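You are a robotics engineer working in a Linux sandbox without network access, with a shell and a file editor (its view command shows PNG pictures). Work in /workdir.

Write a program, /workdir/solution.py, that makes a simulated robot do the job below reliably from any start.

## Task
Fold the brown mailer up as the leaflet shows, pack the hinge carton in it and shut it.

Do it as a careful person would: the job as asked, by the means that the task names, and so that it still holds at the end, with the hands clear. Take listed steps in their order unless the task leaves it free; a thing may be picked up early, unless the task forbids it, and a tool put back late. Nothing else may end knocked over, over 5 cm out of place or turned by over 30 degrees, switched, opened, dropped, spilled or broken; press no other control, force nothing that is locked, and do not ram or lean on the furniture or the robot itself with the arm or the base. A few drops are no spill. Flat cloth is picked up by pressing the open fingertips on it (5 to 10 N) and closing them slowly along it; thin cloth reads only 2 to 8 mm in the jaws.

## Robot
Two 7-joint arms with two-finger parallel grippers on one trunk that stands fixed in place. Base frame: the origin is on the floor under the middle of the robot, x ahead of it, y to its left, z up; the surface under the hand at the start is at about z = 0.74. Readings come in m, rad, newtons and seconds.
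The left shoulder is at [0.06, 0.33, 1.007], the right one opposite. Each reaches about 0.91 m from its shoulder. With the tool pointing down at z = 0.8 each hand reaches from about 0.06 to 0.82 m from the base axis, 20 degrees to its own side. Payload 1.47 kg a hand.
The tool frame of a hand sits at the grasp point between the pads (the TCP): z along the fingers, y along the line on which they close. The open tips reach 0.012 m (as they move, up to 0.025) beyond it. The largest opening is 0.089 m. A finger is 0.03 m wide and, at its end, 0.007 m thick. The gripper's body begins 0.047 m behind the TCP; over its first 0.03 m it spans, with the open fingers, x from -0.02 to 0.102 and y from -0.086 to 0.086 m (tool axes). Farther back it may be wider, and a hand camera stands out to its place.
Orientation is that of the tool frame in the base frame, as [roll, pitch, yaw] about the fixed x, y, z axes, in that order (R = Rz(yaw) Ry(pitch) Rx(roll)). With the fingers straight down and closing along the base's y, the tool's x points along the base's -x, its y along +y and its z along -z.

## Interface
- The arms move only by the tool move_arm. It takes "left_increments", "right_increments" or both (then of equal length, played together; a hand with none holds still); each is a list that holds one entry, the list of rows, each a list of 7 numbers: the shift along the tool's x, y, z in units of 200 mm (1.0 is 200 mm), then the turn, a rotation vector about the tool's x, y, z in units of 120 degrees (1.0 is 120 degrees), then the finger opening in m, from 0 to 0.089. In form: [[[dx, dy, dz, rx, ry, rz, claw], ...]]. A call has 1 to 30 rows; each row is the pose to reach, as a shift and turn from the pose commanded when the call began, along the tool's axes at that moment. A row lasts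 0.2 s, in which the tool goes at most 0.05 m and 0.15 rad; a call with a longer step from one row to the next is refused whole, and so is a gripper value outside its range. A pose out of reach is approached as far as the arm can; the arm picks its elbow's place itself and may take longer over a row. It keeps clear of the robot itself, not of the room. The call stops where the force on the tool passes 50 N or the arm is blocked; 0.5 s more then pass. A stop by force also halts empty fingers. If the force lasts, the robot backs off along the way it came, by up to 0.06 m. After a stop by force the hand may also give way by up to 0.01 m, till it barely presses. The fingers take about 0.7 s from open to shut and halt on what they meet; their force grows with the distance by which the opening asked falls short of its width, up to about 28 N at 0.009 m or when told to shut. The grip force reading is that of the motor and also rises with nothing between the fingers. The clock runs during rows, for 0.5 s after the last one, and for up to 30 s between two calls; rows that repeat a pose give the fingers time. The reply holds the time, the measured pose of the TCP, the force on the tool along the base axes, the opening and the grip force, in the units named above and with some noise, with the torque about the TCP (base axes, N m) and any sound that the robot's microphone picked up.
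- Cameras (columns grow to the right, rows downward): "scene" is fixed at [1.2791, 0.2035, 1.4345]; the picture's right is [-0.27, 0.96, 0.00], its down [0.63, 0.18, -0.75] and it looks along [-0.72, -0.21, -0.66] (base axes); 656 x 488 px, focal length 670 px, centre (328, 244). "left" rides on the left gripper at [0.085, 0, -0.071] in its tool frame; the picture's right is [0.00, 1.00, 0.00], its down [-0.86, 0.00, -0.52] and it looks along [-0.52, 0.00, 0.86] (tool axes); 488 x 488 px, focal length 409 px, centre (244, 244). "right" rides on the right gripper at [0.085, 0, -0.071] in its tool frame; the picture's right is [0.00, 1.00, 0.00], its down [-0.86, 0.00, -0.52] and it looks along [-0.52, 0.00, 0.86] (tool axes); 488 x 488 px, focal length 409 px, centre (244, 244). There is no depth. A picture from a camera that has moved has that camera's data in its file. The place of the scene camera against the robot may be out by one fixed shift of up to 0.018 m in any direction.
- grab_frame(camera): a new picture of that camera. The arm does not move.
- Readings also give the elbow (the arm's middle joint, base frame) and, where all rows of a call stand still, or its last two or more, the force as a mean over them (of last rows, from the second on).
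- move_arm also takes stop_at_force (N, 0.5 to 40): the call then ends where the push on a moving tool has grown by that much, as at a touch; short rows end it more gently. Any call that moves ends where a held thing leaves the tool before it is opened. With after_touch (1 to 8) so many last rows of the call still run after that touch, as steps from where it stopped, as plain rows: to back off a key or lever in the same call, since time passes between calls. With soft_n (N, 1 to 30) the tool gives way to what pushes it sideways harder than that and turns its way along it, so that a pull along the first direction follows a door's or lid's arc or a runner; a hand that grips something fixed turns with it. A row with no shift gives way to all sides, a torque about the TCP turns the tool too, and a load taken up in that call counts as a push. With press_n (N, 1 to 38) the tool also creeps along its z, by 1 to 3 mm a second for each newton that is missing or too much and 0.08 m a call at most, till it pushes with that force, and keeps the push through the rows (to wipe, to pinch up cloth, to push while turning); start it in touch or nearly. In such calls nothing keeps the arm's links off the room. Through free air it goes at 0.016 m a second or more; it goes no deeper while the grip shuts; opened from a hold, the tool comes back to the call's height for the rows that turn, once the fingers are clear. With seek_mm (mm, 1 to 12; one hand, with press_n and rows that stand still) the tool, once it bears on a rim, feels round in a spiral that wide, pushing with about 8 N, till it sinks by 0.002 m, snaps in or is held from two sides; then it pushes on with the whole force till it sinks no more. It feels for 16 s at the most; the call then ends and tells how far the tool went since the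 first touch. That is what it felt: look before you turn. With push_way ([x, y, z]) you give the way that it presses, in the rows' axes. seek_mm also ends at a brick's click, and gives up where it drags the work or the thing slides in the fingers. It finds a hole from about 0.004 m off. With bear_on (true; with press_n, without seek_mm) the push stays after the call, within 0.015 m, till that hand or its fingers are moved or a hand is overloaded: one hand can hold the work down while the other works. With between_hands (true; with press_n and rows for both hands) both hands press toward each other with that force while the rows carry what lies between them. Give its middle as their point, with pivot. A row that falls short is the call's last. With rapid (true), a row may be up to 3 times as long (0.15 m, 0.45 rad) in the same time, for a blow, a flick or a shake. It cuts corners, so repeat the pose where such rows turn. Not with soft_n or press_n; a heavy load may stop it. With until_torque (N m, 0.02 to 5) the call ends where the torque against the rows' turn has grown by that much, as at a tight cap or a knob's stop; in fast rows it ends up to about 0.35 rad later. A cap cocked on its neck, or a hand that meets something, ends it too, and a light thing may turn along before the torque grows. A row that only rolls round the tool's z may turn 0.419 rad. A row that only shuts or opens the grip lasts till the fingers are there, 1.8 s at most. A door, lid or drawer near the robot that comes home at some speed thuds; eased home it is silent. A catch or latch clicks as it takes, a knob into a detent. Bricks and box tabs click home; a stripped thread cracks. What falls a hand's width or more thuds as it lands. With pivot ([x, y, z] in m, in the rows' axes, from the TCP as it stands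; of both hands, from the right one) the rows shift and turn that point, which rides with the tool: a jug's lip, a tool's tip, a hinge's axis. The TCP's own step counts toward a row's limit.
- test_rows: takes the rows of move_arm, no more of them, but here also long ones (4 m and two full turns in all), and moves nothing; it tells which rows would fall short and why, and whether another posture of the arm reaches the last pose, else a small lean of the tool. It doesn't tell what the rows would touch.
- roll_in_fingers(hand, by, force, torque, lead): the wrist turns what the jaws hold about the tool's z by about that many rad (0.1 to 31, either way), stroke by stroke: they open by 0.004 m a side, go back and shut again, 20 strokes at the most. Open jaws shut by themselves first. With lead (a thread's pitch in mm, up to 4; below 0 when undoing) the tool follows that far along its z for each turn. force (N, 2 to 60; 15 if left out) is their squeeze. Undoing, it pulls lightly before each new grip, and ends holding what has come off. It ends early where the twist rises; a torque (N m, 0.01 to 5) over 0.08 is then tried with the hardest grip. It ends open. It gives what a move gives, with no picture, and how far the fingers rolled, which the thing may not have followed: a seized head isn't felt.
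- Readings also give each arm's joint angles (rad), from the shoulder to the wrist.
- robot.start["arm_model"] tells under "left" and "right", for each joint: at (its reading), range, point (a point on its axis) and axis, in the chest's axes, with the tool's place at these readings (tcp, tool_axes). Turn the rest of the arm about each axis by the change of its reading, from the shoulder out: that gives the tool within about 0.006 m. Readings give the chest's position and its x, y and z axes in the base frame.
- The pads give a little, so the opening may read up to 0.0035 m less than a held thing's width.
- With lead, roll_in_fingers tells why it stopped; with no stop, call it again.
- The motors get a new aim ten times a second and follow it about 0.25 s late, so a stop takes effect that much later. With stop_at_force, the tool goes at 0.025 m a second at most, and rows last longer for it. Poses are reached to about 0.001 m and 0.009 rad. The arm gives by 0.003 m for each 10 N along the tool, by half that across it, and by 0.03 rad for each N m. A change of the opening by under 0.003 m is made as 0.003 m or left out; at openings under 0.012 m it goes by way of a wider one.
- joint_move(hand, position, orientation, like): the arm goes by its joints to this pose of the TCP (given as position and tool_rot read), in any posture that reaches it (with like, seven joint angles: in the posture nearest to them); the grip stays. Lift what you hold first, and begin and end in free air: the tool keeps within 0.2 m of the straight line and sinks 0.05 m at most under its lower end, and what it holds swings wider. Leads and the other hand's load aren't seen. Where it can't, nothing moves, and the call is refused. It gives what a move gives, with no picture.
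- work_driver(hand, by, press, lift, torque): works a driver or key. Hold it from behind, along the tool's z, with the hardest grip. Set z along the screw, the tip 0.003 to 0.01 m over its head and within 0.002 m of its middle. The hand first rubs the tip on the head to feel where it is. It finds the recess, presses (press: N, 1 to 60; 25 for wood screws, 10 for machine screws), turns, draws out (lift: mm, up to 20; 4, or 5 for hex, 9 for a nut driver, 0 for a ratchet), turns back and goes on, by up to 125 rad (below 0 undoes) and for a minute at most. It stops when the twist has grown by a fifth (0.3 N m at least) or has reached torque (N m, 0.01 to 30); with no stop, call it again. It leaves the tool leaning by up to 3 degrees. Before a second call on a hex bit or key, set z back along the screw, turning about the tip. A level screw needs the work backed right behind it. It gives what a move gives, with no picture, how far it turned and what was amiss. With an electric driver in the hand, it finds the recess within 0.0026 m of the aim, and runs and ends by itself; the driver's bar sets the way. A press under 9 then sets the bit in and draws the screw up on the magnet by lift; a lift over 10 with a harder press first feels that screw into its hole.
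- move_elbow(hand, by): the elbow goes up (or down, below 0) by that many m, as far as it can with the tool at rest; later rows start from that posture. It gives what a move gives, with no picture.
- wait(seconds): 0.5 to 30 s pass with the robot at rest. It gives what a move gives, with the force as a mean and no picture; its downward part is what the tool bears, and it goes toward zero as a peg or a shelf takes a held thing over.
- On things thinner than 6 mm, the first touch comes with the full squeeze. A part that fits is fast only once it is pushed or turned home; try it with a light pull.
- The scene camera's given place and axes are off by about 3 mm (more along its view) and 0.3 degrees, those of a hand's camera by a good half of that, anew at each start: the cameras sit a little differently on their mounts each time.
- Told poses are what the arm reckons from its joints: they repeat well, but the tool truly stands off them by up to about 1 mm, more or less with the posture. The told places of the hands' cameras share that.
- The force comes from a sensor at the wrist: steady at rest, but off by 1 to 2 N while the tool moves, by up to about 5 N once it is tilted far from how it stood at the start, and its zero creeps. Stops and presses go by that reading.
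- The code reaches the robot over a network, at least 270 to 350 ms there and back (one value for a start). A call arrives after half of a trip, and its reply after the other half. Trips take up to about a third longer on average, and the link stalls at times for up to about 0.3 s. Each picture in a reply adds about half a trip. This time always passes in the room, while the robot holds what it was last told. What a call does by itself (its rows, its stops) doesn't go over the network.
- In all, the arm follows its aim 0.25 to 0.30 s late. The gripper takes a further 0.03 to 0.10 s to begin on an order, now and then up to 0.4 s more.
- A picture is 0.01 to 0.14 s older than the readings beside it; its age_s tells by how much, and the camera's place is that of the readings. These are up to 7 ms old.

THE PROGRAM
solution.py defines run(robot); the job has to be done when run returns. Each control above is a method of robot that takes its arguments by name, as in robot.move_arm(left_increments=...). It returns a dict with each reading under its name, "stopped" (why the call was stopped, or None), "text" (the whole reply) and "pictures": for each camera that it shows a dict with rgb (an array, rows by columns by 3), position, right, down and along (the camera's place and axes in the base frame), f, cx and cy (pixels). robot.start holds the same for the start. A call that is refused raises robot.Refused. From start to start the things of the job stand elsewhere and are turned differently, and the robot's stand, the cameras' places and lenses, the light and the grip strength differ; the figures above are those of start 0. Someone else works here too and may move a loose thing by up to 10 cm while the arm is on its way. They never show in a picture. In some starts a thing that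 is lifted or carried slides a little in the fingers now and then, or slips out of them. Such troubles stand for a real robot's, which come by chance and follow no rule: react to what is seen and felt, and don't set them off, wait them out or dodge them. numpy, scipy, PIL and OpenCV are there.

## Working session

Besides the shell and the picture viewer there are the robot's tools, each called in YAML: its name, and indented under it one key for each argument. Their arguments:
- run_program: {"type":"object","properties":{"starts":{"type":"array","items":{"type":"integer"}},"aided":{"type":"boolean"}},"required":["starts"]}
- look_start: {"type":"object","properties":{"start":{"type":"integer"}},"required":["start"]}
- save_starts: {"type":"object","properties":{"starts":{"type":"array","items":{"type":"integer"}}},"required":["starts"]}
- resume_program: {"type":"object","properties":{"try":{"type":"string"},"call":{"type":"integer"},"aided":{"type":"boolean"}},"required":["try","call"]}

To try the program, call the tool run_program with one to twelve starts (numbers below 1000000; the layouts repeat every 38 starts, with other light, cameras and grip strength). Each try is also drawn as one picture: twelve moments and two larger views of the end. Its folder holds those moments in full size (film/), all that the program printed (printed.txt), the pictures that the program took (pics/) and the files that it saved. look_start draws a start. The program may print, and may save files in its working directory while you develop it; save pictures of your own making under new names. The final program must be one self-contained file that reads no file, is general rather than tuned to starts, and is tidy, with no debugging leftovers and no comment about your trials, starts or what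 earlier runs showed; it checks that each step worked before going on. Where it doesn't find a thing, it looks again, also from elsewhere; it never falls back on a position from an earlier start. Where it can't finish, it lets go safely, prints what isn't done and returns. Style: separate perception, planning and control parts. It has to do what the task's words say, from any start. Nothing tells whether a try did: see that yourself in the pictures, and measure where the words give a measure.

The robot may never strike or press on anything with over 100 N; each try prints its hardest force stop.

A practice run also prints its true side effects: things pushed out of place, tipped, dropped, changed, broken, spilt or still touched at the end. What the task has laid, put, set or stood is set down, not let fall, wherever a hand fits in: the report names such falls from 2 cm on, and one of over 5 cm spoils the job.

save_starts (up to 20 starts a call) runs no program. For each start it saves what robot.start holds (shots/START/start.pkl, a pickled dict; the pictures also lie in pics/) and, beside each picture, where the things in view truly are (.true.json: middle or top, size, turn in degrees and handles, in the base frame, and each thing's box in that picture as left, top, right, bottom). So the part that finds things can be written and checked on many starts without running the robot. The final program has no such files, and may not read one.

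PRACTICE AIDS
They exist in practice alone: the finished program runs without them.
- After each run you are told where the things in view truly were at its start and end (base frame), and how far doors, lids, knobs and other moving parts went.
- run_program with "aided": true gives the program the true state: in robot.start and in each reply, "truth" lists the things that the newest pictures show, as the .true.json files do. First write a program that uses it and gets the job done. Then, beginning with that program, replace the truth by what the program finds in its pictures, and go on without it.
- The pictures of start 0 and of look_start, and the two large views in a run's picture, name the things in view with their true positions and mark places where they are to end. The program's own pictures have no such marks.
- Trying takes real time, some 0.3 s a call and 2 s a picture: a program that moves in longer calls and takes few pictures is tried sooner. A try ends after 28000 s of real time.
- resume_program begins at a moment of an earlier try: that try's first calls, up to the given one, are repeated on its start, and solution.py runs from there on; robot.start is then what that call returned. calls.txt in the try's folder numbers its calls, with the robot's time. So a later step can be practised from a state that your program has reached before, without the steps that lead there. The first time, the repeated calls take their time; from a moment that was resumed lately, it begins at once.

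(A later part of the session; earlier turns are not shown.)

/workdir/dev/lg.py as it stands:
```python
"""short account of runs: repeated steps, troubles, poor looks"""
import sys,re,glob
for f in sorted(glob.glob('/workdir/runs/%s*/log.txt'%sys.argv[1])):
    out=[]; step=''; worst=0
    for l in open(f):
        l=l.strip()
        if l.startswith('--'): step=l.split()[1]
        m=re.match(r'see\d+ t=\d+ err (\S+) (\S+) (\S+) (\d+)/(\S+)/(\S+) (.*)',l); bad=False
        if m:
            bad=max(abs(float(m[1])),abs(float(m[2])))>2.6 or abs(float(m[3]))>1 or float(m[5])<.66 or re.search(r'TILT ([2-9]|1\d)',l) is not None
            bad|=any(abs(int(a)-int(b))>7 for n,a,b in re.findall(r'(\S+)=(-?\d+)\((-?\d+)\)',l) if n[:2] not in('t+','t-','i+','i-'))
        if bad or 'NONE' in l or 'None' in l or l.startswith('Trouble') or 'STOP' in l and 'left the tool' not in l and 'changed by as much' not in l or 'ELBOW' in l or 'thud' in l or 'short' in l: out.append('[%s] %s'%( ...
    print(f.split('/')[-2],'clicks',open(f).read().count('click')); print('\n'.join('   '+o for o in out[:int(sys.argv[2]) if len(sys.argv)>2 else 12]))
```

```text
truly, at the start (base frame, m): brown mailer middle [0.557, 0.088, 0.741], turned -176.0 degrees; hinge carton middle [0.817, -0.037, 0.753], turned -10.0 degrees; brown mailer inside top [0.557, 0.084, 0.743], turned -176.0 degrees; square brown tile middle [0.46, -0.735, 0.746], turned 0.0 degrees; mosaic sample middle [0.66, -0.651, 0.817], turned 0.0 degrees; small white tile middle [0.375, -0.76, 0.746], turned 0.0 degrees; square white tile middle [0.475, -0.82, 0.746], turned 0.0 degrees; brown mailer right front ear middle [0.445, 0.156, 0.741], turned to -0.0 degrees (shut 90.0, open 0.0); short teal tile middle [0.403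, -0.835, 0.746], turned 90.0 degrees; brown mailer right wall top middle [0.414, 0.078, 0.741], turned to -0.0 degrees (shut 90.0, open 0.0); brown mailer right outer wall middle [0.443, 0.08, 0.741], turned to -0.0 degrees (shut 90.0, open 0.0); brown mailer right inner wall middle [0.386, 0.077, 0.741], turned to 0.0 degrees (shut 90.0, open 0.0); brown mailer front wall middle [0.552, 0.165, 0.741], turned to 0.0 degrees (shut 90.0, open 0.0); brown mailer right back ear middle [0.455, 0.005, 0.741], turned to 0.0 degrees (shut 90.0, open 0.0); laying grid middle [0.66, -0.865, 0.748], turned 0.0 degrees; brown mailer back wall middle [0.562, 0.011, 0.741], turned to -0.0 degrees (shut 90.0, open 0.0)
truly, at the end (base frame, m): brown mailer middle [0.487, 0.089, 0.741], turned 91.0 degrees; brown mailer inside top [0.483, 0.089, 0.743], turned 91.0 degrees; mailer leaflet middle [0.55, -0.304, 0.873], turned 180.0 degrees; brown mailer right wall top middle [0.485, 0.174, 0.792], turned to 91.3 degrees (shut 90.0, open 0.0); brown mailer right outer wall middle [0.485, 0.177, 0.767], turned to 89.4 degrees (shut 90.0, open 0.0); brown mailer right lid wing middle [0.485, 0.165, 0.773], turned to 92.7 degrees (shut 90.0, open 0.0); brown mailer lid middle [0.486, 0.089, 0.791], turned to 90.2 degrees (shut 90.0, open 0.0)
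truly, parts that move: brown mailer right front ear turns from 90 (shut) to 0 (open) degrees: -0 at the start, -0.5 to 169.2 on the way, 89.4 at the end; brown mailer right wall top turns from 90 (shut) to 0 (open) degrees: -0 at the start, -0 to 99.2 on the way, 91.3 at the end; brown mailer right outer wall turns from 90 (shut) to 0 (open) degrees: -0 at the start, -0 to 90.5 on the way, 89.4 at the end; brown mailer right inner wall turns from 90 (shut) to 0 (open) degrees: 0 at the start, 0 to 109.7 on the way, 87.9 at the end; brown mailer front wall turns from 90 (shut) to 0 (open) degrees: 0 at the start, 0 to 132.2 on the way, 88.9 at the end; brown mailer right back ear turns from 90 (shut) to 0 (open) degrees: 0 at the start, -1 to 168.8 on the way, 89.4 at the end; brown mailer back wall turns from 90 (shut) to 0 (open) degrees: -0 at the start, -0 to 121.2 on the way, 91.5 at the end; brown mailer left front ear turns from 90 (shut) to 0 (open) degrees: -0 at the start, -0.6 to 172 on the way, 89.4 at the end
DONE (485.9 89.6 -88.9) front=90 back=88 lid=93 tuck=89 fe+=88 be+=89 w+=96 o+=89 t+=91 i+=88 fe-=88 be-=88 w-=94 o-=90 t-=91 i-=88 []

start 62: the program ran to its end; ended at 753 s after 364 calls; force stops 0; side effects: none; picture: runs/049_start62/film.png
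truly, at the start (base frame, m): brown mailer middle [0.566, 0.059, 0.741], turned -179.0 degrees; hinge carton middle [0.816, -0.001, 0.753], turned -17.0 degrees; brown mailer inside top [0.567, 0.055, 0.743], turned -179.0 degrees; mailer leaflet middle [0.55, -0.304, 0.873], turned 180.0 degrees; brown mailer tuck flap middle [0.572, -0.165, 0.741], turned to -0.0 degrees (shut 90.0, open 0.0); brown mailer lid middle [0.57, -0.093, 0.741], turned to -0.0 degrees (shut 90.0, open 0.0); brown mailer left lid wing middle [0.665, -0.092, 0.741], turned to 0.0 degrees (shut 90.0, open 0.0); brown mailer right lid wing middle [0.475, -0.096, 0.741], turned to 0.0 degrees (shut 90.0, open 0.0); brown mailer back wall middle [0.568, -0.018, 0.741], turned to -0.0 degrees (shut 90.0, open 0.0); brown mailer left back ear middle [0.675, -0.014, 0.741], turned to 0.0 degrees (shut 90.0, open 0.0); brown mailer right front ear middle [0.457, 0.132, 0.741], turned to -0.0 degrees (shut 90.0, open 0.0); brown mailer right back ear middle [0.461, -0.019, 0.741], turned to 0.0 degrees (shut 90.0, open 0.0); brown mailer right wall top middle [0.424, 0.056, 0.741], turned to -0.0 degrees (shut 90.0, open 0.0); brown mailer right inner wall middle [0.396, 0.055, 0.741], turned to 0.0 degrees (shut 90.0, open 0.0); brown mailer right outer wall middle [0.452, 0.057, 0.741], turned to -0.0 degrees (shut 90.0, open 0.0); brown mailer left outer wall middle [0.68, 0.062, 0.741], turned to -0.0 degrees (shut 90.0, open 0.0)
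truly, at the end (base frame, m): mailer leaflet middle [0.55, -0.304, 0.873], turned 180.0 degrees; brown mailer right wall top middle [0.481, 0.172, 0.793], turned to 88.2 degrees (shut 90.0, open 0.0); brown mailer right outer wall middle [0.481, 0.175, 0.767], turned to 89.4 degrees (shut 90.0, open 0.0); brown mailer right lid wing middle [0.481, 0.162, 0.772], turned to 93.4 degrees (shut 90.0, open 0.0); brown mailer lid middle [0.482, 0.087, 0.79], turned to 91.3 degrees (shut 90.0, open 0.0)
truly, parts that move: brown mailer tuck flap turns from 90 (shut) to 0 (open) degrees: -0 at the start, -0 to 112.3 on the way, 88.2 at the end; brown mailer lid turns from 90 (shut) to 0 (open) degrees: -0 at the start, -2.1 to 91.3 on the way, 91.3 at the end; brown mailer left lid wing turns from 90 (shut) to 0 (open) degrees: 0 at the start, -1.5 to 172 on the way, 95.6 at the end; brown mailer right lid wing turns from 90 (shut) to 0 (open) degrees: 0 at the start, -8.9 to 172 on the way, 93.4 at the end; brown mailer back wall turns from 90 (shut) to 0 (open) degrees: -0 at the start, -0 to 121 on the way, 91.4 at the end; brown mailer left back ear turns from 90 (shut) to 0 (open) degrees: 0 at the start, -1.4 to 166.4 on the way, 89.4 at the end; brown mailer right front ear turns from 90 (shut) to 0 (open) degrees: -0 at the start, -0.6 to 169.9 on the way, 89.4 at the end; brown mailer right back ear turns from 90 (shut) to 0 (open) degrees: 0 at the start, -1 to 170.2 on the way, 89.4 at the end
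DONE (481.9 86.5 -89.1) front=89 back=88 lid=93 tuck=89 fe+=88 be+=88 w+=96 o+=89 t+=91 i+=88 fe-=88 be-=88 w-=94 o-=90 t-=91 i-=88 []

start 63: the program ran to its end; ended at 771 s after 384 calls; force stops 0; side effects: none; picture: runs/049_start63/film.png
truly, at the start (base frame, m): brown mailer middle [0.652, 0.168, 0.741], turned 147.0 degrees; hinge carton middle [0.872, 0.034, 0.753], turned -76.0 degrees; brown mailer inside top [0.649, 0.164, 0.743], turned 147.0 degrees; mailer leaflet middle [0.603, -0.201, 0.873], turned -179.0 degrees; brown mailer tuck flap middle [0.529, -0.02, 0.741], turned to -0.0 degrees (shut 90.0, open 0.0); brown mailer lid middle [0.568, 0.04, 0.741], turned to -0.0 degrees (shut 90.0, open 0.0); brown mailer right lid wing middle [0.488, 0.091, 0.741], turned to 0.0 degrees (shut 90.0, open 0.0); brown mailer left lid wing middle [0.647, -0.013, 0.741], turned to 0.0 degrees (shut 90.0, open 0.0); brown mailer right inner wall middle [0.509, 0.261, 0.741], turned to 0.0 degrees (shut 90.0, open 0.0); brown mailer back wall middle [0.609, 0.103, 0.741], turned to -0.0 degrees (shut 90.0, open 0.0); brown mailer right wall top middle [0.532, 0.246, 0.741], turned to -0.0 degrees (shut 90.0, open 0.0); brown mailer right back ear middle [0.52, 0.163, 0.741], turned to 0.0 degrees (shut 90.0, open 0.0); brown mailer right outer wall middle [0.556, 0.23, 0.741], turned to -0.0 degrees (shut 90.0, open 0.0); brown mailer left back ear middle [0.7, 0.046, 0.741], turned to 0.0 degrees (shut 90.0, open 0.0); brown mailer right front ear middle [0.603, 0.289, 0.741], turned to -0.0 degrees (shut 90.0, open 0.0); brown mailer left outer wall middle [0.747, 0.105, 0.741], turned to -0.0 degrees (shut 90.0, open 0.0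)
truly, at the end (base frame, m): brown mailer right wall top middle [0.483, 0.278, 0.793], turned to 87.8 degrees (shut 90.0, open 0.0); brown mailer right lid wing middle [0.483, 0.269, 0.773], turned to 94.0 degrees (shut 90.0, open 0.0); brown mailer right outer wall middle [0.482, 0.281, 0.767], turned to 89.4 degrees (shut 90.0, open 0.0); brown mailer lid middle [0.483, 0.193, 0.791], turned to 89.8 degrees (shut 90.0, open 0.0); brown mailer back wall middle [0.433, 0.192, 0.767], turned to 91.4 degrees (shut 90.0, open 0.0); mailer leaflet middle [0.603, -0.201, 0.873], turned -179.0 degrees; brown mailer tuck flap middle [0.533, 0.194, 0.768], turned to 89.7 degrees (shut 90.0, open 0.0); brown mailer front wall middle [0.536, 0.194, 0.767], turned to 89.1 degrees (shut 90.0, open 0.0); brown mailer left wall top middle [0.485, 0.108, 0.793], turned to 87.9 degrees (shut 90.0, open 0.0); brown mailer left inner wall middle [0.485, 0.111, 0.768], turned to 91.2 degrees (shut 90.0, open 0.0); brown mailer left outer wall middle [0.485, 0.104, 0.767], turned to 89.4 degrees (shut 90.0, open 0.0)
truly, parts that move: brown mailer tuck flap turns from 90 (shut) to 0 (open) degrees: -0 at the start, -2.2 to 114.5 on the way, 89.7 at the end; brown mailer lid turns from 90 (shut) to 0 (open) degrees: -0 at the start, -1.4 to 89.8 on the way, 89.8 at the end; brown mailer right lid wing turns from 90 (shut) to 0 (open) degrees: 0 at the start, -8.1 to 172 on the way, 94 at the end; brown mailer left lid wing turns from 90 (shut) to 0 (open) degrees: 0 at the start, 0 to 172 on the way, 94.5 at the end; brown mailer right inner wall turns from 90 (shut) to 0 (open) degrees: 0 at the start, 0 to 109.3 on the way, 91.4 at the end; brown mailer back wall turns from 90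 (shut) to 0 (open) degrees: -0 at the start, -0 to 114.5 on the way, 91.4 at the end; brown mailer right wall top turns from 90 (shut) to 0 (open) degrees: -0 at the start, -0 to 99.2 on the way, 87.8 at the end; brown mailer right back ear turns from 90 (shut) to 0 (open) degrees: 0 at the start, -1.1 to 166.7 on the way, 89.4 at the end
DONE (482.5 194.1 -89.1) front=90 back=88 lid=93 tuck=89 fe+=88 be+=90 w+=97 o+=90 t+=91 i+=88 fe-=88 be-=88 w-=94 o-=90 t-=91 i-=88 []

start 64: the program ran to its end; ended at 801 s after 379 calls; force stops 0; side effects: none; picture: runs/049_start64/film.png
truly, at the start (base frame, m): brown mailer middle [0.566, 0.087, 0.741], turned 168.0 degrees; hinge carton middle [0.818, -0.033, 0.753], turned 160.0 degrees; brown mailer inside top [0.565, 0.083, 0.743], turned 168.0 degrees; brown mailer right lid wing middle [0.44, -0.042, 0.741], turned to 0.0 degrees (shut 90.0, open 0.0); brown mailer tuck flap middle [0.518, -0.132, 0.741], turned to -0.0 degrees (shut 90.0, open 0.0); brown mailer lid middle [0.533, -0.062, 0.741], turned to -0.0 degrees (shut 90.0, open 0.0); mailer leaflet middle [0.554, -0.302, 0.873], turned 180.0 degrees; brown mailer right back ear middle [0.445, 0.036, 0.741], turned to 0.0 degrees (shut 90.0, open 0.0); brown mailer back wall middle [0.549, 0.012, 0.741], turned to -0.0 degrees (shut 90.0, open 0.0); brown mailer right front ear middle [0.477, 0.184, 0.741], turned to -0.0 degrees (shut 90.0, open 0.0); brown mailer right inner wall middle [0.399, 0.124, 0.741], turned to 0.0 degrees (shut 90.0, open 0.0); brown mailer right wall top middle [0.426, 0.118, 0.741], turned to -0.0 degrees (shut 90.0, open 0.0); brown mailer right outer wall middle [0.454, 0.112, 0.741], turned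 to -0.0 degrees (shut 90.0, open 0.0); brown mailer left lid wing middle [0.626, -0.083, 0.741], turned to 0.0 degrees (shut 90.0, open 0.0); brown mailer left back ear middle [0.654, -0.009, 0.741], turned to 0.0 degrees (shut 90.0, open 0.0); brown mailer front wall middle [0.582, 0.162, 0.741], turned to 0.0 degrees (shut 90.0, open 0.0)
truly, at the end (base frame, m): mailer leaflet middle [0.554, -0.302, 0.873], turned 180.0 degrees; brown mailer right wall top middle [0.485, 0.172, 0.793], turned to 90.5 degrees (shut 90.0, open 0.0); brown mailer right outer wall middle [0.485, 0.175, 0.767], turned to 89.4 degrees (shut 90.0, open 0.0); brown mailer right lid wing middle [0.485, 0.162, 0.772], turned to 94.4 degrees (shut 90.0, open 0.0); brown mailer right inner wall middle [0.485, 0.168, 0.768], turned to 88.7 degrees (shut 90.0, open 0.0); brown mailer lid middle [0.484, 0.087, 0.79], turned to 91.2 degrees (shut 90.0, open 0.0)
truly, parts that move: brown mailer right lid wing turns from 90 (shut) to 0 (open) degrees: 0 at the start, -9.7 to 172 on the way, 94.4 at the end; brown mailer tuck flap turns from 90 (shut) to 0 (open) degrees: -0 at the start, -0 to 114.6 on the way, 88.3 at the end; brown mailer lid turns from 90 (shut) to 0 (open) degrees: -0 at the start, -1.9 to 91.2 on the way, 91.2 at the end; brown mailer right back ear turns from 90 (shut) to 0 (open) degrees: 0 at the start, -1.2 to 169.8 on the way, 89.4 at the end; brown mailer back wall turns from 90 (shut) to 0 (open) degrees: -0 at the start, -0 to 122.3 on the way, 91.5 at the end; brown mailer right front ear turns from 90 (shut) to 0 (open) degrees: -0 at the start, -0.6 to 169.8 on the way, 89.4 at the end; brown mailer right inner wall turns from 90 (shut) to 0 (open) degrees: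 0 at the start, 0 to 102.7 on the way, 88.7 at the end; brown mailer right wall top turns from 90 (shut) to 0 (open) degrees: -0 at the start, -0 to 99.5 on the way, 90.5 at the end
DONE (484.6 86.6 -90.1) front=90 back=88 lid=93 tuck=89 fe+=88 be+=89 w+=95 o+=88 t+=91 i+=88 fe-=88 be-=88 w-=94 o-=89 t-=91 i-=88 []

start 65: the program ran to its end; ended at 787 s after 398 calls; force stops 0; side effects: none; picture: runs/049_start65/film.png
truly, at the start (base frame, m): brown mailer middle [0.544, 0.103, 0.741], turned 171.0 degrees; hinge carton middle [0.832, -0.028, 0.753], turned -33.0 degrees; brown mailer inside top [0.543, 0.099, 0.743], turned 171.0 degrees; mailer leaflet middle [0.592, -0.252, 0.873], turned -180.0 degrees; brown mailer right front ear middle [0.45, 0.195, 0.741], turned to -0.0 degrees (shut 90.0, open 0.0); brown mailer right wall top middle [0.403, 0.126, 0.741], turned to -0.0 degrees (shut 90.0, open 0.0); brown mailer right inner wall middle [0.375, 0.13, 0.741], turned to 0.0 degrees (shut 90.0, open 0.0); brown mailer right outer wall middle [0.431, 0.121, 0.741], turned to -0.0 degrees (shut 90.0, open 0.0); brown mailer tuck flap middle [0.507, -0.118, 0.741], turned to -0.0 degrees (shut 90.0, open 0.0); brown mailer front wall middle [0.556, 0.178, 0.741], turned to 0.0 degrees (shut 90.0, open 0.0); brown mailer right back ear middle [0.426, 0.045, 0.741], turned to 0.0 degrees (shut 90.0, open 0.0); brown mailer right lid wing middle [0.425, -0.033, 0.741], turned to 0.0 degrees (shut 90.0, open 0.0); brown mailer lid middle [0.519, -0.048, 0.741], turned to -0.0 degrees (shut 90.0, open 0.0); brown mailer back wall middle [0.531, 0.027, 0.741], turned to -0.0 degrees (shut 90.0, open 0.0); brown mailer left lid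 wing middle [0.613, -0.064, 0.741], turned to 0.0 degrees (shut 90.0, open 0.0); brown mailer left front ear middle [0.662, 0.16, 0.741], turned to -0.0 degrees (shut 90.0, open 0.0)
truly, at the end (base frame, m): brown mailer right wall top middle [0.486, 0.223, 0.793], turned to 90.1 degrees (shut 90.0, open 0.0); mailer leaflet middle [0.592, -0.252, 0.873], turned -180.0 degrees; brown mailer right outer wall middle [0.486, 0.226, 0.767], turned to 89.4 degrees (shut 90.0, open 0.0); brown mailer right lid wing middle [0.485, 0.212, 0.772], turned to 95.7 degrees (shut 90.0, open 0.0); brown mailer lid middle [0.486, 0.137, 0.79], turned to 91.2 degrees (shut 90.0, open 0.0); brown mailer back wall middle [0.435, 0.137, 0.767], turned to 91.5 degrees (shut 90.0, open 0.0); brown mailer tuck flap middle [0.535, 0.138, 0.766], turned to 88.3 degrees (shut 90.0, open 0.0); brown mailer front wall middle [0.538, 0.137, 0.767], turned to 89.0 degrees (shut 90.0, open 0.0)
truly, parts that move: brown mailer right front ear turns from 90 (shut) to 0 (open) degrees: -0 at the start, -0.9 to 171.1 on the way, 89.4 at the end; brown mailer right wall top turns from 90 (shut) to 0 (open) degrees: -0 at the start, -0 to 99.4 on the way, 90.1 at the end; brown mailer right inner wall turns from 90 (shut) to 0 (open) degrees: 0 at the start, 0 to 99.9 on the way, 89.1 at the end; brown mailer right outer wall turns from 90 (shut) to 0 (open) degrees: -0 at the start, -0 to 90.5 on the way, 89.4 at the end; brown mailer tuck flap turns from 90 (shut) to 0 (open) degrees: -0 at the start, -1.4 to 125.6 on the way, 88.3 at the end; brown mailer front wall turns from 90 (shut) to 0 (open) degrees: 0 at the start, 0 to 133.8 on the way, 89 at the end; brown mailer right back ear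 turns from 90 (shut) to 0 (open) degrees: 0 at the start, -1.3 to 171.2 on the way, 89.4 at the end; brown mailer right lid wing turns from 90 (shut) to 0 (open) degrees: 0 at the start, -8.2 to 172 on the way, 95.7 at the end
DONE (485.4 136.5 -89.6) front=90 back=88 lid=93 tuck=89 fe+=88 be+=90 w+=94 o+=89 t+=91 i+=88 fe-=88 be-=88 w-=94 o-=89 t-=91 i-=88 []

start 66: the program ran to its end; ended at 744 s after 373 calls; force stops 0; side effects: none; picture: runs/049_start66/film.png
truly, at the start (base frame, m): brown mailer middle [0.496, 0.002, 0.741], turned 173.0 degrees; hinge carton middle [0.774, -0.115, 0.753], turned -86.0 degrees; brown mailer inside top [0.495, -0.002, 0.743], turned 173.0 degrees; brown mailer right front ear middle [0.398, 0.089, 0.741], turned to -0.0 degrees (shut 90.0, open 0.0); brown mailer front wall middle [0.505, 0.078, 0.741], turned to 0.0 degrees (shut 90.0, open 0.0); brown mailer lid middle [0.478, -0.15, 0.741], turned to -0.0 degrees (shut 90.0, open 0.0); mailer leaflet middle [0.55, -0.354, 0.873], turned 180.0 degrees; brown mailer right lid wing middle [0.383, -0.139, 0.741], turned to 0.0 degrees (shut 90.0, open 0.0); brown mailer tuck flap middle [0.469, -0.221, 0.741], turned to -0.0 degrees (shut 90.0, open 0.0); brown mailer right outer wall middle [0.383, 0.015, 0.741], turned to -0.0 degrees (shut 90.0, open 0.0); brown mailer back wall middle [0.487, -0.075, 0.741], turned to -0.0 degrees (shut 90.0, open 0.0); brown mailer right wall top middle [0.354, 0.019, 0.741], turned to -0.0 degrees (shut 90.0, open 0.0); brown mailer right back ear middle [0.38, -0.061, 0.741], turned to 0.0 degrees (shut 90.0, open 0.0); brown mailer right inner wall middle [0.326, 0.022, 0.741], turned to 0.0 degrees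 (shut 90.0, open 0.0); brown mailer left lid wing middle [0.572, -0.162, 0.741], turned to 0.0 degrees (shut 90.0, open 0.0); brown mailer left front ear middle [0.611, 0.064, 0.741], turned to -0.0 degrees (shut 90.0, open 0.0)
truly, at the end (base frame, m): brown mailer middle [0.487, 0.038, 0.741], turned 90.0 degrees; mailer leaflet middle [0.55, -0.354, 0.873], turned 180.0 degrees; brown mailer right wall top middle [0.487, 0.123, 0.793], turned to 89.1 degrees (shut 90.0, open 0.0); brown mailer right outer wall middle [0.487, 0.126, 0.767], turned to 89.4 degrees (shut 90.0, open 0.0); brown mailer right lid wing middle [0.486, 0.113, 0.772], turned to 94.1 degrees (shut 90.0, open 0.0)
truly, parts that move: brown mailer right front ear turns from 90 (shut) to 0 (open) degrees: -0 at the start, -0.4 to 171.8 on the way, 89.4 at the end; brown mailer front wall turns from 90 (shut) to 0 (open) degrees: 0 at the start, 0 to 133.9 on the way, 89.3 at the end; brown mailer lid turns from 90 (shut) to 0 (open) degrees: -0 at the start, -1.4 to 91.5 on the way, 91.5 at the end; brown mailer right lid wing turns from 90 (shut) to 0 (open) degrees: 0 at the start, -7.8 to 172 on the way, 94.1 at the end; brown mailer tuck flap turns from 90 (shut) to 0 (open) degrees: -0 at the start, -0 to 110.6 on the way, 88 at the end; brown mailer right outer wall turns from 90 (shut) to 0 (open) degrees: -0 at the start, -0 to 90.5 on the way, 89.4 at the end; brown mailer back wall turns from 90 (shut) to 0 (open) degrees: -0 at the start, -0 to 121.2 on the way, 91.2 at the end; brown mailer right wall top turns from 90 (shut) to 0 (open) degrees: -0 at the start, -0 to 96.1 on the way, 89.1 at the end
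DONE (485.1 36.9 -90.1) front=90 back=88 lid=93 tuck=89 fe+=88 be+=90 w+=96 o+=90 t+=91 i+=88 fe-=88 be-=88 w-=94 o-=88 t-=91 i-=88 []

start 67: the program ran to its end; ended at 348 s after 158 calls; force stops 0; side effects: none; picture: runs/049_start67/film.png
truly, at the start (base frame, m): brown mailer middle [0.611, 0.126, 0.741], turned -179.0 degrees; hinge carton middle [0.831, -0.1, 0.753], turned 158.0 degrees; brown mailer inside top [0.611, 0.122, 0.743], turned -179.0 degrees; mailer leaflet middle [0.55, -0.254, 0.873], turned 180.0 degrees; brown mailer right front ear middle [0.502, 0.199, 0.741], turned to -0.0 degrees (shut 90.0, open 0.0); brown mailer right inner wall middle [0.44, 0.122, 0.741], turned to 0.0 degrees (shut 90.0, open 0.0); brown mailer right wall top middle [0.468, 0.123, 0.741], turned to -0.0 degrees (shut 90.0, open 0.0); brown mailer right outer wall middle [0.497, 0.123, 0.741], turned to -0.0 degrees (shut 90.0, open 0.0); brown mailer front wall middle [0.609, 0.203, 0.741], turned to 0.0 degrees (shut 90.0, open 0.0); brown mailer right lid wing middle [0.519, -0.029, 0.741], turned to 0.0 degrees (shut 90.0, open 0.0); brown mailer right back ear middle [0.506, 0.048, 0.741], turned to 0.0 degrees (shut 90.0, open 0.0); brown mailer tuck flap middle [0.616, -0.098, 0.741], turned to -0.0 degrees (shut 90.0, open 0.0); brown mailer lid middle [0.614, -0.026, 0.741], turned to -0.0 degrees (shut 90.0, open 0.0); brown mailer back wall middle [0.613, 0.049, 0.741], turned to -0.0 degrees (shut 90.0, open 0.0); brown mailer left front ear middle [0.716, 0.204, 0.741], turned to -0.0 degrees (shut 90.0, open 0.0); brown mailer left outer wall middle [0.725, 0.129, 0.741], turned to -0.0 degrees (shut 90.0, open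 0.0)
truly, at the end (base frame, m): brown mailer middle [0.612, 0.127, 0.742], turned -179.0 degrees; hinge carton middle [0.831, -0.1, 0.753], turned 158.0 degrees; brown mailer inside top [0.612, 0.123, 0.743], turned -179.0 degrees; mailer leaflet middle [0.55, -0.254, 0.873], turned 180.0 degrees; brown mailer right front ear middle [0.503, 0.2, 0.742], turned to 0.0 degrees (shut 90.0, open 0.0)
truly, parts that move: brown mailer right front ear turns from 90 (shut) to 0 (open) degrees: -0 at the start, -0 to -0 on the way, 0 at the end; brown mailer right inner wall turns from 90 (shut) to 0 (open) degrees: 0 at the start, 0 to 0 on the way, -0 at the end; brown mailer right wall top turns from 90 (shut) to 0 (open) degrees: -0 at the start, -0 to -0 on the way, -0 at the end; brown mailer right outer wall turns from 90 (shut) to 0 (open) degrees: -0 at the start, -0 to -0 on the way, 0 at the end; brown mailer front wall turns from 90 (shut) to 0 (open) degrees: 0 at the start, 0 to 0 on the way, 0 at the end; brown mailer right lid wing turns from 90 (shut) to 0 (open) degrees: 0 at the start, 0 to 0 on the way, -0 at the end; brown mailer right back ear turns from 90 (shut) to 0 (open) degrees: 0 at the start, 0 to 0 on the way, 0 at the end; brown mailer tuck flap turns from 90 (shut) to 0 (open) degrees: -0 at the start, -0 to -0 on the way, -0 at the end
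GAVE UP the front wall has not worked []

start 68: the program ran to its end; ended at 735 s after 350 calls; force stops 0; side effects: none; picture: runs/049_start68/film.png
truly, at the start (base frame, m): brown mailer middle [0.613, 0.053, 0.741], turned 163.0 degrees; hinge carton middle [0.753, -0.097, 0.753], turned 38.0 degrees; brown mailer inside top [0.612, 0.049, 0.743], turned 163.0 degrees; mailer leaflet middle [0.55, -0.304, 0.873], turned 180.0 degrees; brown mailer right lid wing middle [0.478, -0.067, 0.741], turned to 0.0 degrees (shut 90.0, open 0.0); brown mailer right inner wall middle [0.449, 0.102, 0.741], turned to 0.0 degrees (shut 90.0, open 0.0); brown mailer right wall top middle [0.476, 0.094, 0.741], turned to -0.0 degrees (shut 90.0, open 0.0); brown mailer tuck flap middle [0.549, -0.162, 0.741], turned to -0.0 degrees (shut 90.0, open 0.0); brown mailer right front ear middle [0.532, 0.156, 0.741], turned to -0.0 degrees (shut 90.0, open 0.0); brown mailer right outer wall middle [0.504, 0.086, 0.741], turned to -0.0 degrees (shut 90.0, open 0.0); brown mailer lid middle [0.57, -0.093, 0.741], turned to -0.0 degrees (shut 90.0, open 0.0); brown mailer right back ear middle [0.489, 0.011, 0.741], turned to 0.0 degrees (shut 90.0, open 0.0); brown mailer back wall middle [0.591, -0.021, 0.741], turned to -0.0 degrees (shut 90.0, open 0.0); brown mailer front wall middle [0.635, 0.127, 0.741], turned to 0.0 degrees (shut 90.0, open 0.0); brown mailer left lid wing middle [0.661, -0.121, 0.741], turned to 0.0 degrees (shut 90.0, open 0.0); brown mailer left back ear middle [0.694, -0.05, 0.741], turned to 0.0 degrees (shut 90.0, open 0.0)
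truly, at the end (base frame, m): brown mailer middle [0.488, 0.092, 0.741], turned 91.0 degrees; mailer leaflet middle [0.55, -0.304, 0.873], turned 180.0 degrees; brown mailer right wall top middle [0.487, 0.177, 0.793], turned to 88.8 degrees (shut 90.0, open 0.0); brown mailer right outer wall middle [0.487, 0.18, 0.767], turned to 89.4 degrees (shut 90.0, open 0.0); brown mailer right lid wing middle [0.487, 0.168, 0.772], turned to 92.3 degrees (shut 90.0, open 0.0); brown mailer right front ear middle [0.517, 0.177, 0.766], turned to 89.4 degrees (shut 90.0, open 0.0); brown mailer lid middle [0.488, 0.092, 0.79], turned to 91.2 degrees (shut 90.0, open 0.0)
truly, parts that move: brown mailer right lid wing turns from 90 (shut) to 0 (open) degrees: 0 at the start, -8 to 172 on the way, 92.3 at the end; brown mailer right inner wall turns from 90 (shut) to 0 (open) degrees: 0 at the start, 0 to 109.2 on the way, 90.3 at the end; brown mailer right wall top turns from 90 (shut) to 0 (open) degrees: -0 at the start, -0 to 99.5 on the way, 88.8 at the end; brown mailer tuck flap turns from 90 (shut) to 0 (open) degrees: -0 at the start, -0 to 119.4 on the way, 88.3 at the end; brown mailer right front ear turns from 90 (shut) to 0 (open) degrees: -0 at the start, -0.7 to 171.1 on the way, 89.4 at the end; brown mailer right outer wall turns from 90 (shut) to 0 (open) degrees: -0 at the start, -0.3 to 90.5 on the way, 89.4 at the end; brown mailer lid turns from 90 (shut) to 0 (open) degrees: -0 at the start, -1.7 to 91.2 on the way, 91.2 at the end; brown mailer right back ear turns from 90 (shut) to 0 (open) degrees: 0 at the start, -1.1 to 166.5 on the way, 89.4 at the end
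DONE (486.5 91.4 -89.3) front=90 back=88 lid=93 tuck=89 fe+=88 be+=89 w+=95 o+=90 t+=91 i+=88 fe-=88 be-=88 w-=94 o-=89 t-=91 i-=88 []

start 70: the program ran to its end; ended at 788 s after 380 calls; force stops 0; side effects: none; picture: runs/049_start70/film.png
truly, at the start (base frame, m): brown mailer middle [0.635, 0.216, 0.741], turned 172.0 degrees; hinge carton middle [0.865, 0.028, 0.753], turned -145.0 degrees; brown mailer inside top [0.634, 0.212, 0.743], turned 172.0 degrees; mailer leaflet middle [0.65, -0.154, 0.873], turned 180.0 degrees; brown mailer tuck flap middle [0.602, -0.006, 0.741], turned to -0.0 degrees (shut 90.0, open 0.0); brown mailer right lid wing middle [0.518, 0.078, 0.741], turned to 0.0 degrees (shut 90.0, open 0.0); brown mailer right inner wall middle [0.466, 0.241, 0.741], turned to 0.0 degrees (shut 90.0, open 0.0); brown mailer right wall top middle [0.494, 0.236, 0.741], turned to -0.0 degrees (shut 90.0, open 0.0); brown mailer lid middle [0.613, 0.065, 0.741], turned to -0.0 degrees (shut 90.0, open 0.0); brown mailer right outer wall middle [0.522, 0.232, 0.741], turned to -0.0 degrees (shut 90.0, open 0.0); brown mailer right front ear middle [0.54, 0.306, 0.741], turned to -0.0 degrees (shut 90.0, open 0.0); brown mailer right back ear middle [0.518, 0.156, 0.741], turned to 0.0 degrees (shut 90.0, open 0.0); brown mailer left lid wing middle [0.707, 0.05, 0.741], turned to 0.0 degrees (shut 90.0, open 0.0); brown mailer back wall middle [0.624, 0.139, 0.741], turned to -0.0 degrees (shut 90.0, open 0.0); brown mailer front wall middle [0.646, 0.291, 0.741], turned to 0.0 degrees (shut 90.0, open 0.0)
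truly, at the end (base frame, m): brown mailer right wall top middle [0.479, 0.319, 0.793], turned to 90.2 degrees (shut 90.0, open 0.0); brown mailer right lid wing middle [0.479, 0.31, 0.772], turned to 92.9 degrees (shut 90.0, open 0.0); brown mailer right outer wall middle [0.479, 0.322, 0.767], turned to 89.4 degrees (shut 90.0, open 0.0); brown mailer lid middle [0.48, 0.234, 0.79], turned to 91.2 degrees (shut 90.0, open 0.0); brown mailer back wall middle [0.43, 0.233, 0.767], turned to 91.5 degrees (shut 90.0, open 0.0); brown mailer tuck flap middle [0.529, 0.235, 0.766], turned to 88.3 degrees (shut 90.0, open 0.0); brown mailer front wall middle [0.532, 0.235, 0.767], turned to 89.0 degrees (shut 90.0, open 0.0); brown mailer left wall top middle [0.482, 0.148, 0.793], turned to 89.1 degrees (shut 90.0, open 0.0); brown mailer left inner wall middle [0.482, 0.152, 0.768], turned to 90.1 degrees (shut 90.0, open 0.0); brown mailer left outer wall middle [0.483, 0.145, 0.767], turned to 89.4 degrees (shut 90.0, open 0.0); small white tile middle [0.475, -0.61, 0.746], turned 0.0 degrees; square brown tile middle [0.56, -0.585, 0.746], turned 0.0 degrees; mailer leaflet middle [0.65, -0.154, 0.873], turned 180.0 degrees
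truly, parts that move: brown mailer tuck flap turns from 90 (shut) to 0 (open) degrees: -0 at the start, -0 to 119.8 on the way, 88.3 at the end; brown mailer right lid wing turns from 90 (shut) to 0 (open) degrees: 0 at the start, -8.4 to 172 on the way, 92.9 at the end; brown mailer right inner wall turns from 90 (shut) to 0 (open) degrees: 0 at the start, 0 to 109.6 on the way, 89 at the end; brown mailer right wall top turns from 90 (shut) to 0 (open) degrees: -0 at the start, -0 to 97.1 on the way, 90.2 at the end; brown mailer lid turns from 90 (shut) to 0 (open) degrees: -0 at the start, -1.4 to 91.2 on the way, 91.2 at the end; brown mailer right outer wall turns from 90 (shut) to 0 (open) degrees: -0 at the start, -0 to 90.4 on the way, 89.4 at the end; brown mailer right front ear turns from 90 (shut) to 0 (open) degrees: -0 at the start, -0.9 to 171.1 on the way, 89.4 at the end; brown mailer right back ear turns from 90 (shut) to 0 (open) degrees: 0 at the start, -1.3 to 170.8 on the way, 89.4 at the end
DONE (479.6 232.1 -88.6) front=90 back=88 lid=93 tuck=89 fe+=88 be+=89 w+=95 o+=90 t+=91 i+=88 fe-=88 be-=88 w-=94 o-=90 t-=91 i-=88 []
```

```bash
cd /workdir && sed -i "s/ or 'None' in l or/ or ('None' in l and 'tNone' not in l) or/" dev/lg.py && python dev/lg.py 049 8; head -44 runs/049_start67/log.txt | cut -c1-150; for s in 5 8; do echo step $s; for f in runs/049*/log.txt; do n=$(sed -n "/^-- $s /,/^-- $((s+1)) /p" $f | grep -c "see.* o[+-]="); echo -n "$n "; done; echo; done
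```

```text
049_start48 clicks 2
   [1] ELBOW off 52 room 321 left [-7.  4. 12. 25. 10.  1.  8.] [-3.  2.  8. 24. 13.  2.  6.]
   [11] 483 r[71.5 13.7 53.4] F[ 1.2 -0.1  0.5] g35.6/0N STOP stopped in row 4 (right hand): the force on the tool passed its limit at 50 
   [11] Trouble with the right tab: stopped in row 4 (right hand): the force on the tool passed its limit at 50 N (the readings are from a
049_start54 clicks 2
   [16] carton27 None true (array([849., -90., 753.]), -131)
   [16] carton30 None true (array([753.,  -6., 753.]), -130)
   [16] carton33 None true (array([662.,  80., 753.]), -137)
049_start59 clicks 2

049_start61 clicks 2

049_start62 clicks 2
   [1] ELBOW off 98 room 274 left [ 11.   5. -10.  20. -21.  -6.  10.] [ 10.   2.  -5.  25.   5.   1. -16.]
049_start63 clicks 2
   [11] see21 t=488 err -2.9 -0.7 -0.2 1076/0.86/0.9 lid=-1(0) o+=89(89) t-=80(71) i-=100(109) (479 195 -90)
049_start64 clicks 2
   [1] ELBOW off 174 room 273 left [ 12.   6. -10.  20. -21.  -6.  10.] [-5.  2.  9. 24. -7.  2. -7.]
   [9] see19 t=422 err 0.4 -0.3 -0.2 1766/0.90/1.0 front=90(90) back=90(91) be-=88(96) (480 88 -90)
049_start65 clicks 2

049_start66 clicks 2

049_start67 clicks 0

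049_start68 clicks 2
   [1] ELBOW off 94 room 274 left [ 11.   5. -10.  20. -21.  -6.  10.] [ 11.   2.  -6.  25.   6.   2. -16.]
049_start70 clicks 2
   [1] see8 t=159 err 2.9 0.2 -0.2 1531/0.74/0.9 back=29(28) (479 233 -105)
   [14] see24 t=586 err 1.6 -1.5 0.3 1330/0.91/0.9 w-=94(0) (476 230 -90)
  blank0 err -0.5 -0.0 0.4 345/0.10/3.0
  blank1 err -0.1 1.4 0.5 2585/0.97/3.3
  blank2 err 0.0 -1.4 0.4 2863/0.97/3.3
   (outlook rates -inf)
  blank3 err -1.5 -0.5 0.4 2830/0.98/3.3
  calibrated 9 err 0.0 -0.3 0.3 {'scene': array([-7.2,  2.9, 10.7, -0.1, -0.1,  0. ]), 'left': array([ 0.4, -1.4, -0.1, -0. , -0.1,  0.2]), 'right': a
  rim 241 foot -153
  carton3 (array([831.3, -99.2, 753. ]), 158) true (array([ 831., -100.,  753.]), 158)
-- 0 front wall t=30
   38 l[-205.8  259.1  347. ] F[ 0.1 -0.2 -0.1] g0.0 box [-0.   0.3] -0 t0 
   42 r[-222.5 -500.4  347.3] F[-0.3  0.1 -0.1] g0.0 box [-0.   0.3] -0 t0 
  see4 t=46 err -0.4 0.6 0.4 1624/0.97/0.9  (611 127 1) 
   50 r[ 31.  -14.5  10.6] F[-0.3 -0.5  4.2] g0.0 box [-0.   0.3] -0 t0 
   52 r[ 31.  -14.5  10.3] F[-0.4  0.3 14.6] g0.0 box [-0.   0.3] -0 t0 
   53 r[ 31.  -14.5  10.2] F[-6.1 -3.6 24.2] g0.0 box [-0.   0.3] -0 t0 
   54 r[ 31.1 -14.7  10.2] F[-3.8 -2.5 26.5] g0.0 box [-0.   0.3] -0 t0 
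   55 r[ 31.  -14.8  10.3] F[-0.8 -0.9 27.2] g0.0 box [-0.   0.3] -0 t0 
   57 l[30.3 89.1  4.4] F[-4.   1.1  9.5] g0.0 box [-0.   0.3] -0 t0 
   59 l[ 30.3 118.    9.4] F[-0.2  0.  -0.3] g0.0 box [-0.   0.3] -0 t0 
   61 l[ 29.6 117.8   1.4] F[-1.   0.6  1.8] g0.0 box [-0.   0.3] -0 t0 
   63 l[ 30.2 117.4   1. ] F[-2.  15.5  4.1] g0.0 box [-0.   0.3] -0 t0 
   68 l[ 29.9 125.3  25.6] F[-0.  -0.4  0.2] g0.0 box [-0.   0.3] -0 t0 
   76 l[30.2 35.  28.9] F[ 0.   0.1 -0.1] g0.0 box [-0.   0.3] -0 t0 
   80 l[ 30.2  85.2 126.2] F[-0.2  0.1  0. ] g0.0 box [-0.   0.3] -0 t0 
   82 r[ 30.4 -19.7 129.4] F[-0.2 -0.1  0.2] g0.0 box [-0.   0.3] -0 t0 
   84 l[ 30.2  93.6 133.2] F[-0.1  0.1 -0.1] g87.6 box [-0.   0.3] -0 t0 
   89 r[ 30.2 -23.6 140.4] F[ 0.2 -0.1  0.1] g87.9 box [-0.   0.3] -0 t0 
  see5 t=91 err -0.3 -0.3 0.4 3946/0.96/0.7 front=0(0) (611 126 1) 
   98 l[-54.6 179.7 258. ] F[ 0.2  0.1 -0.1] g0.0 box [0.3 0.3] -0 t0 
   104 r[-222.7 -500.2  347.6] F[ 0.1 -0.   0.1] g0.0 box [0.3 0.3] -0 t0 
  see6 t=107 err -0.4 0.6 0.4 1634/0.97/0.9  (611 127 1) 
   111 r[ 30.9 -14.4  10.5] F[-0.  -0.7  3.6] g0.0 box [0.3 0.3] -0 t0 
   112 r[ 30.8 -14.4  10.2] F[-0.5  0.  14.8] g0.0 box [0.3 0.3] -0 t0 
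   114 r[ 30.8 -14.4  10.1] F[-6.3 -4.  24.5] g0.0 box [0.3 0.3] -0 t0 
   115 r[ 30.8 -14.4  10.1] F[-1.3 -0.8 24.2] g0.0 box [0.3 0.3] -0 t0 
   116 r[ 30.7 -14.4  10. ] F[-2.6 -2.8 28. ] g0.0 box [0.3 0.3] -0 t0 
   118 l[30.1 89.3  4.2] F[-3.   1.3  7.7] g0.0 box [0.3 0.3] -0 t0 
   120 l[ 29.8 117.5   9.2] F[ 0.   0.1 -0.2] g0.0 box [0.3 0.3] -0 t0 
   122 l[ 30.4 117.7   1.6] F[-0.5  0.4  2.7] g0.0 box [0.3 0.3] -0 t0 
   124 l[ 30.7 117.7   0.9] F[-2.7 15.9  5.6] g0.0 box [0.3 0.3] -0 t0 
   129 l[ 29.7 126.1  25.4] F[ 0.2  0.2 -0.2] g0.0 box [0.3 0.3] -0 t0 
   137 l[30. 36. 29.] F[ 0.   0.2 -0.1] g0.0 box [0.3 0.3] -0 t0 
   140 l[ 29.8  85.7 125.6] F[0.  0.3 0.1] g0.0 box [0.3 0.3] -0 t0 
   144 r[ 29.9 -19.4 127.2] F[ 0.2 -0.1  0.2] g0.0 box [0.3 0.3] -0 t0 
step 5
1 1 1 1 1 1 1 1 1 0 1 1 
step 8
1 1 1 1 1 1 1 1 1 0 1 1 
```

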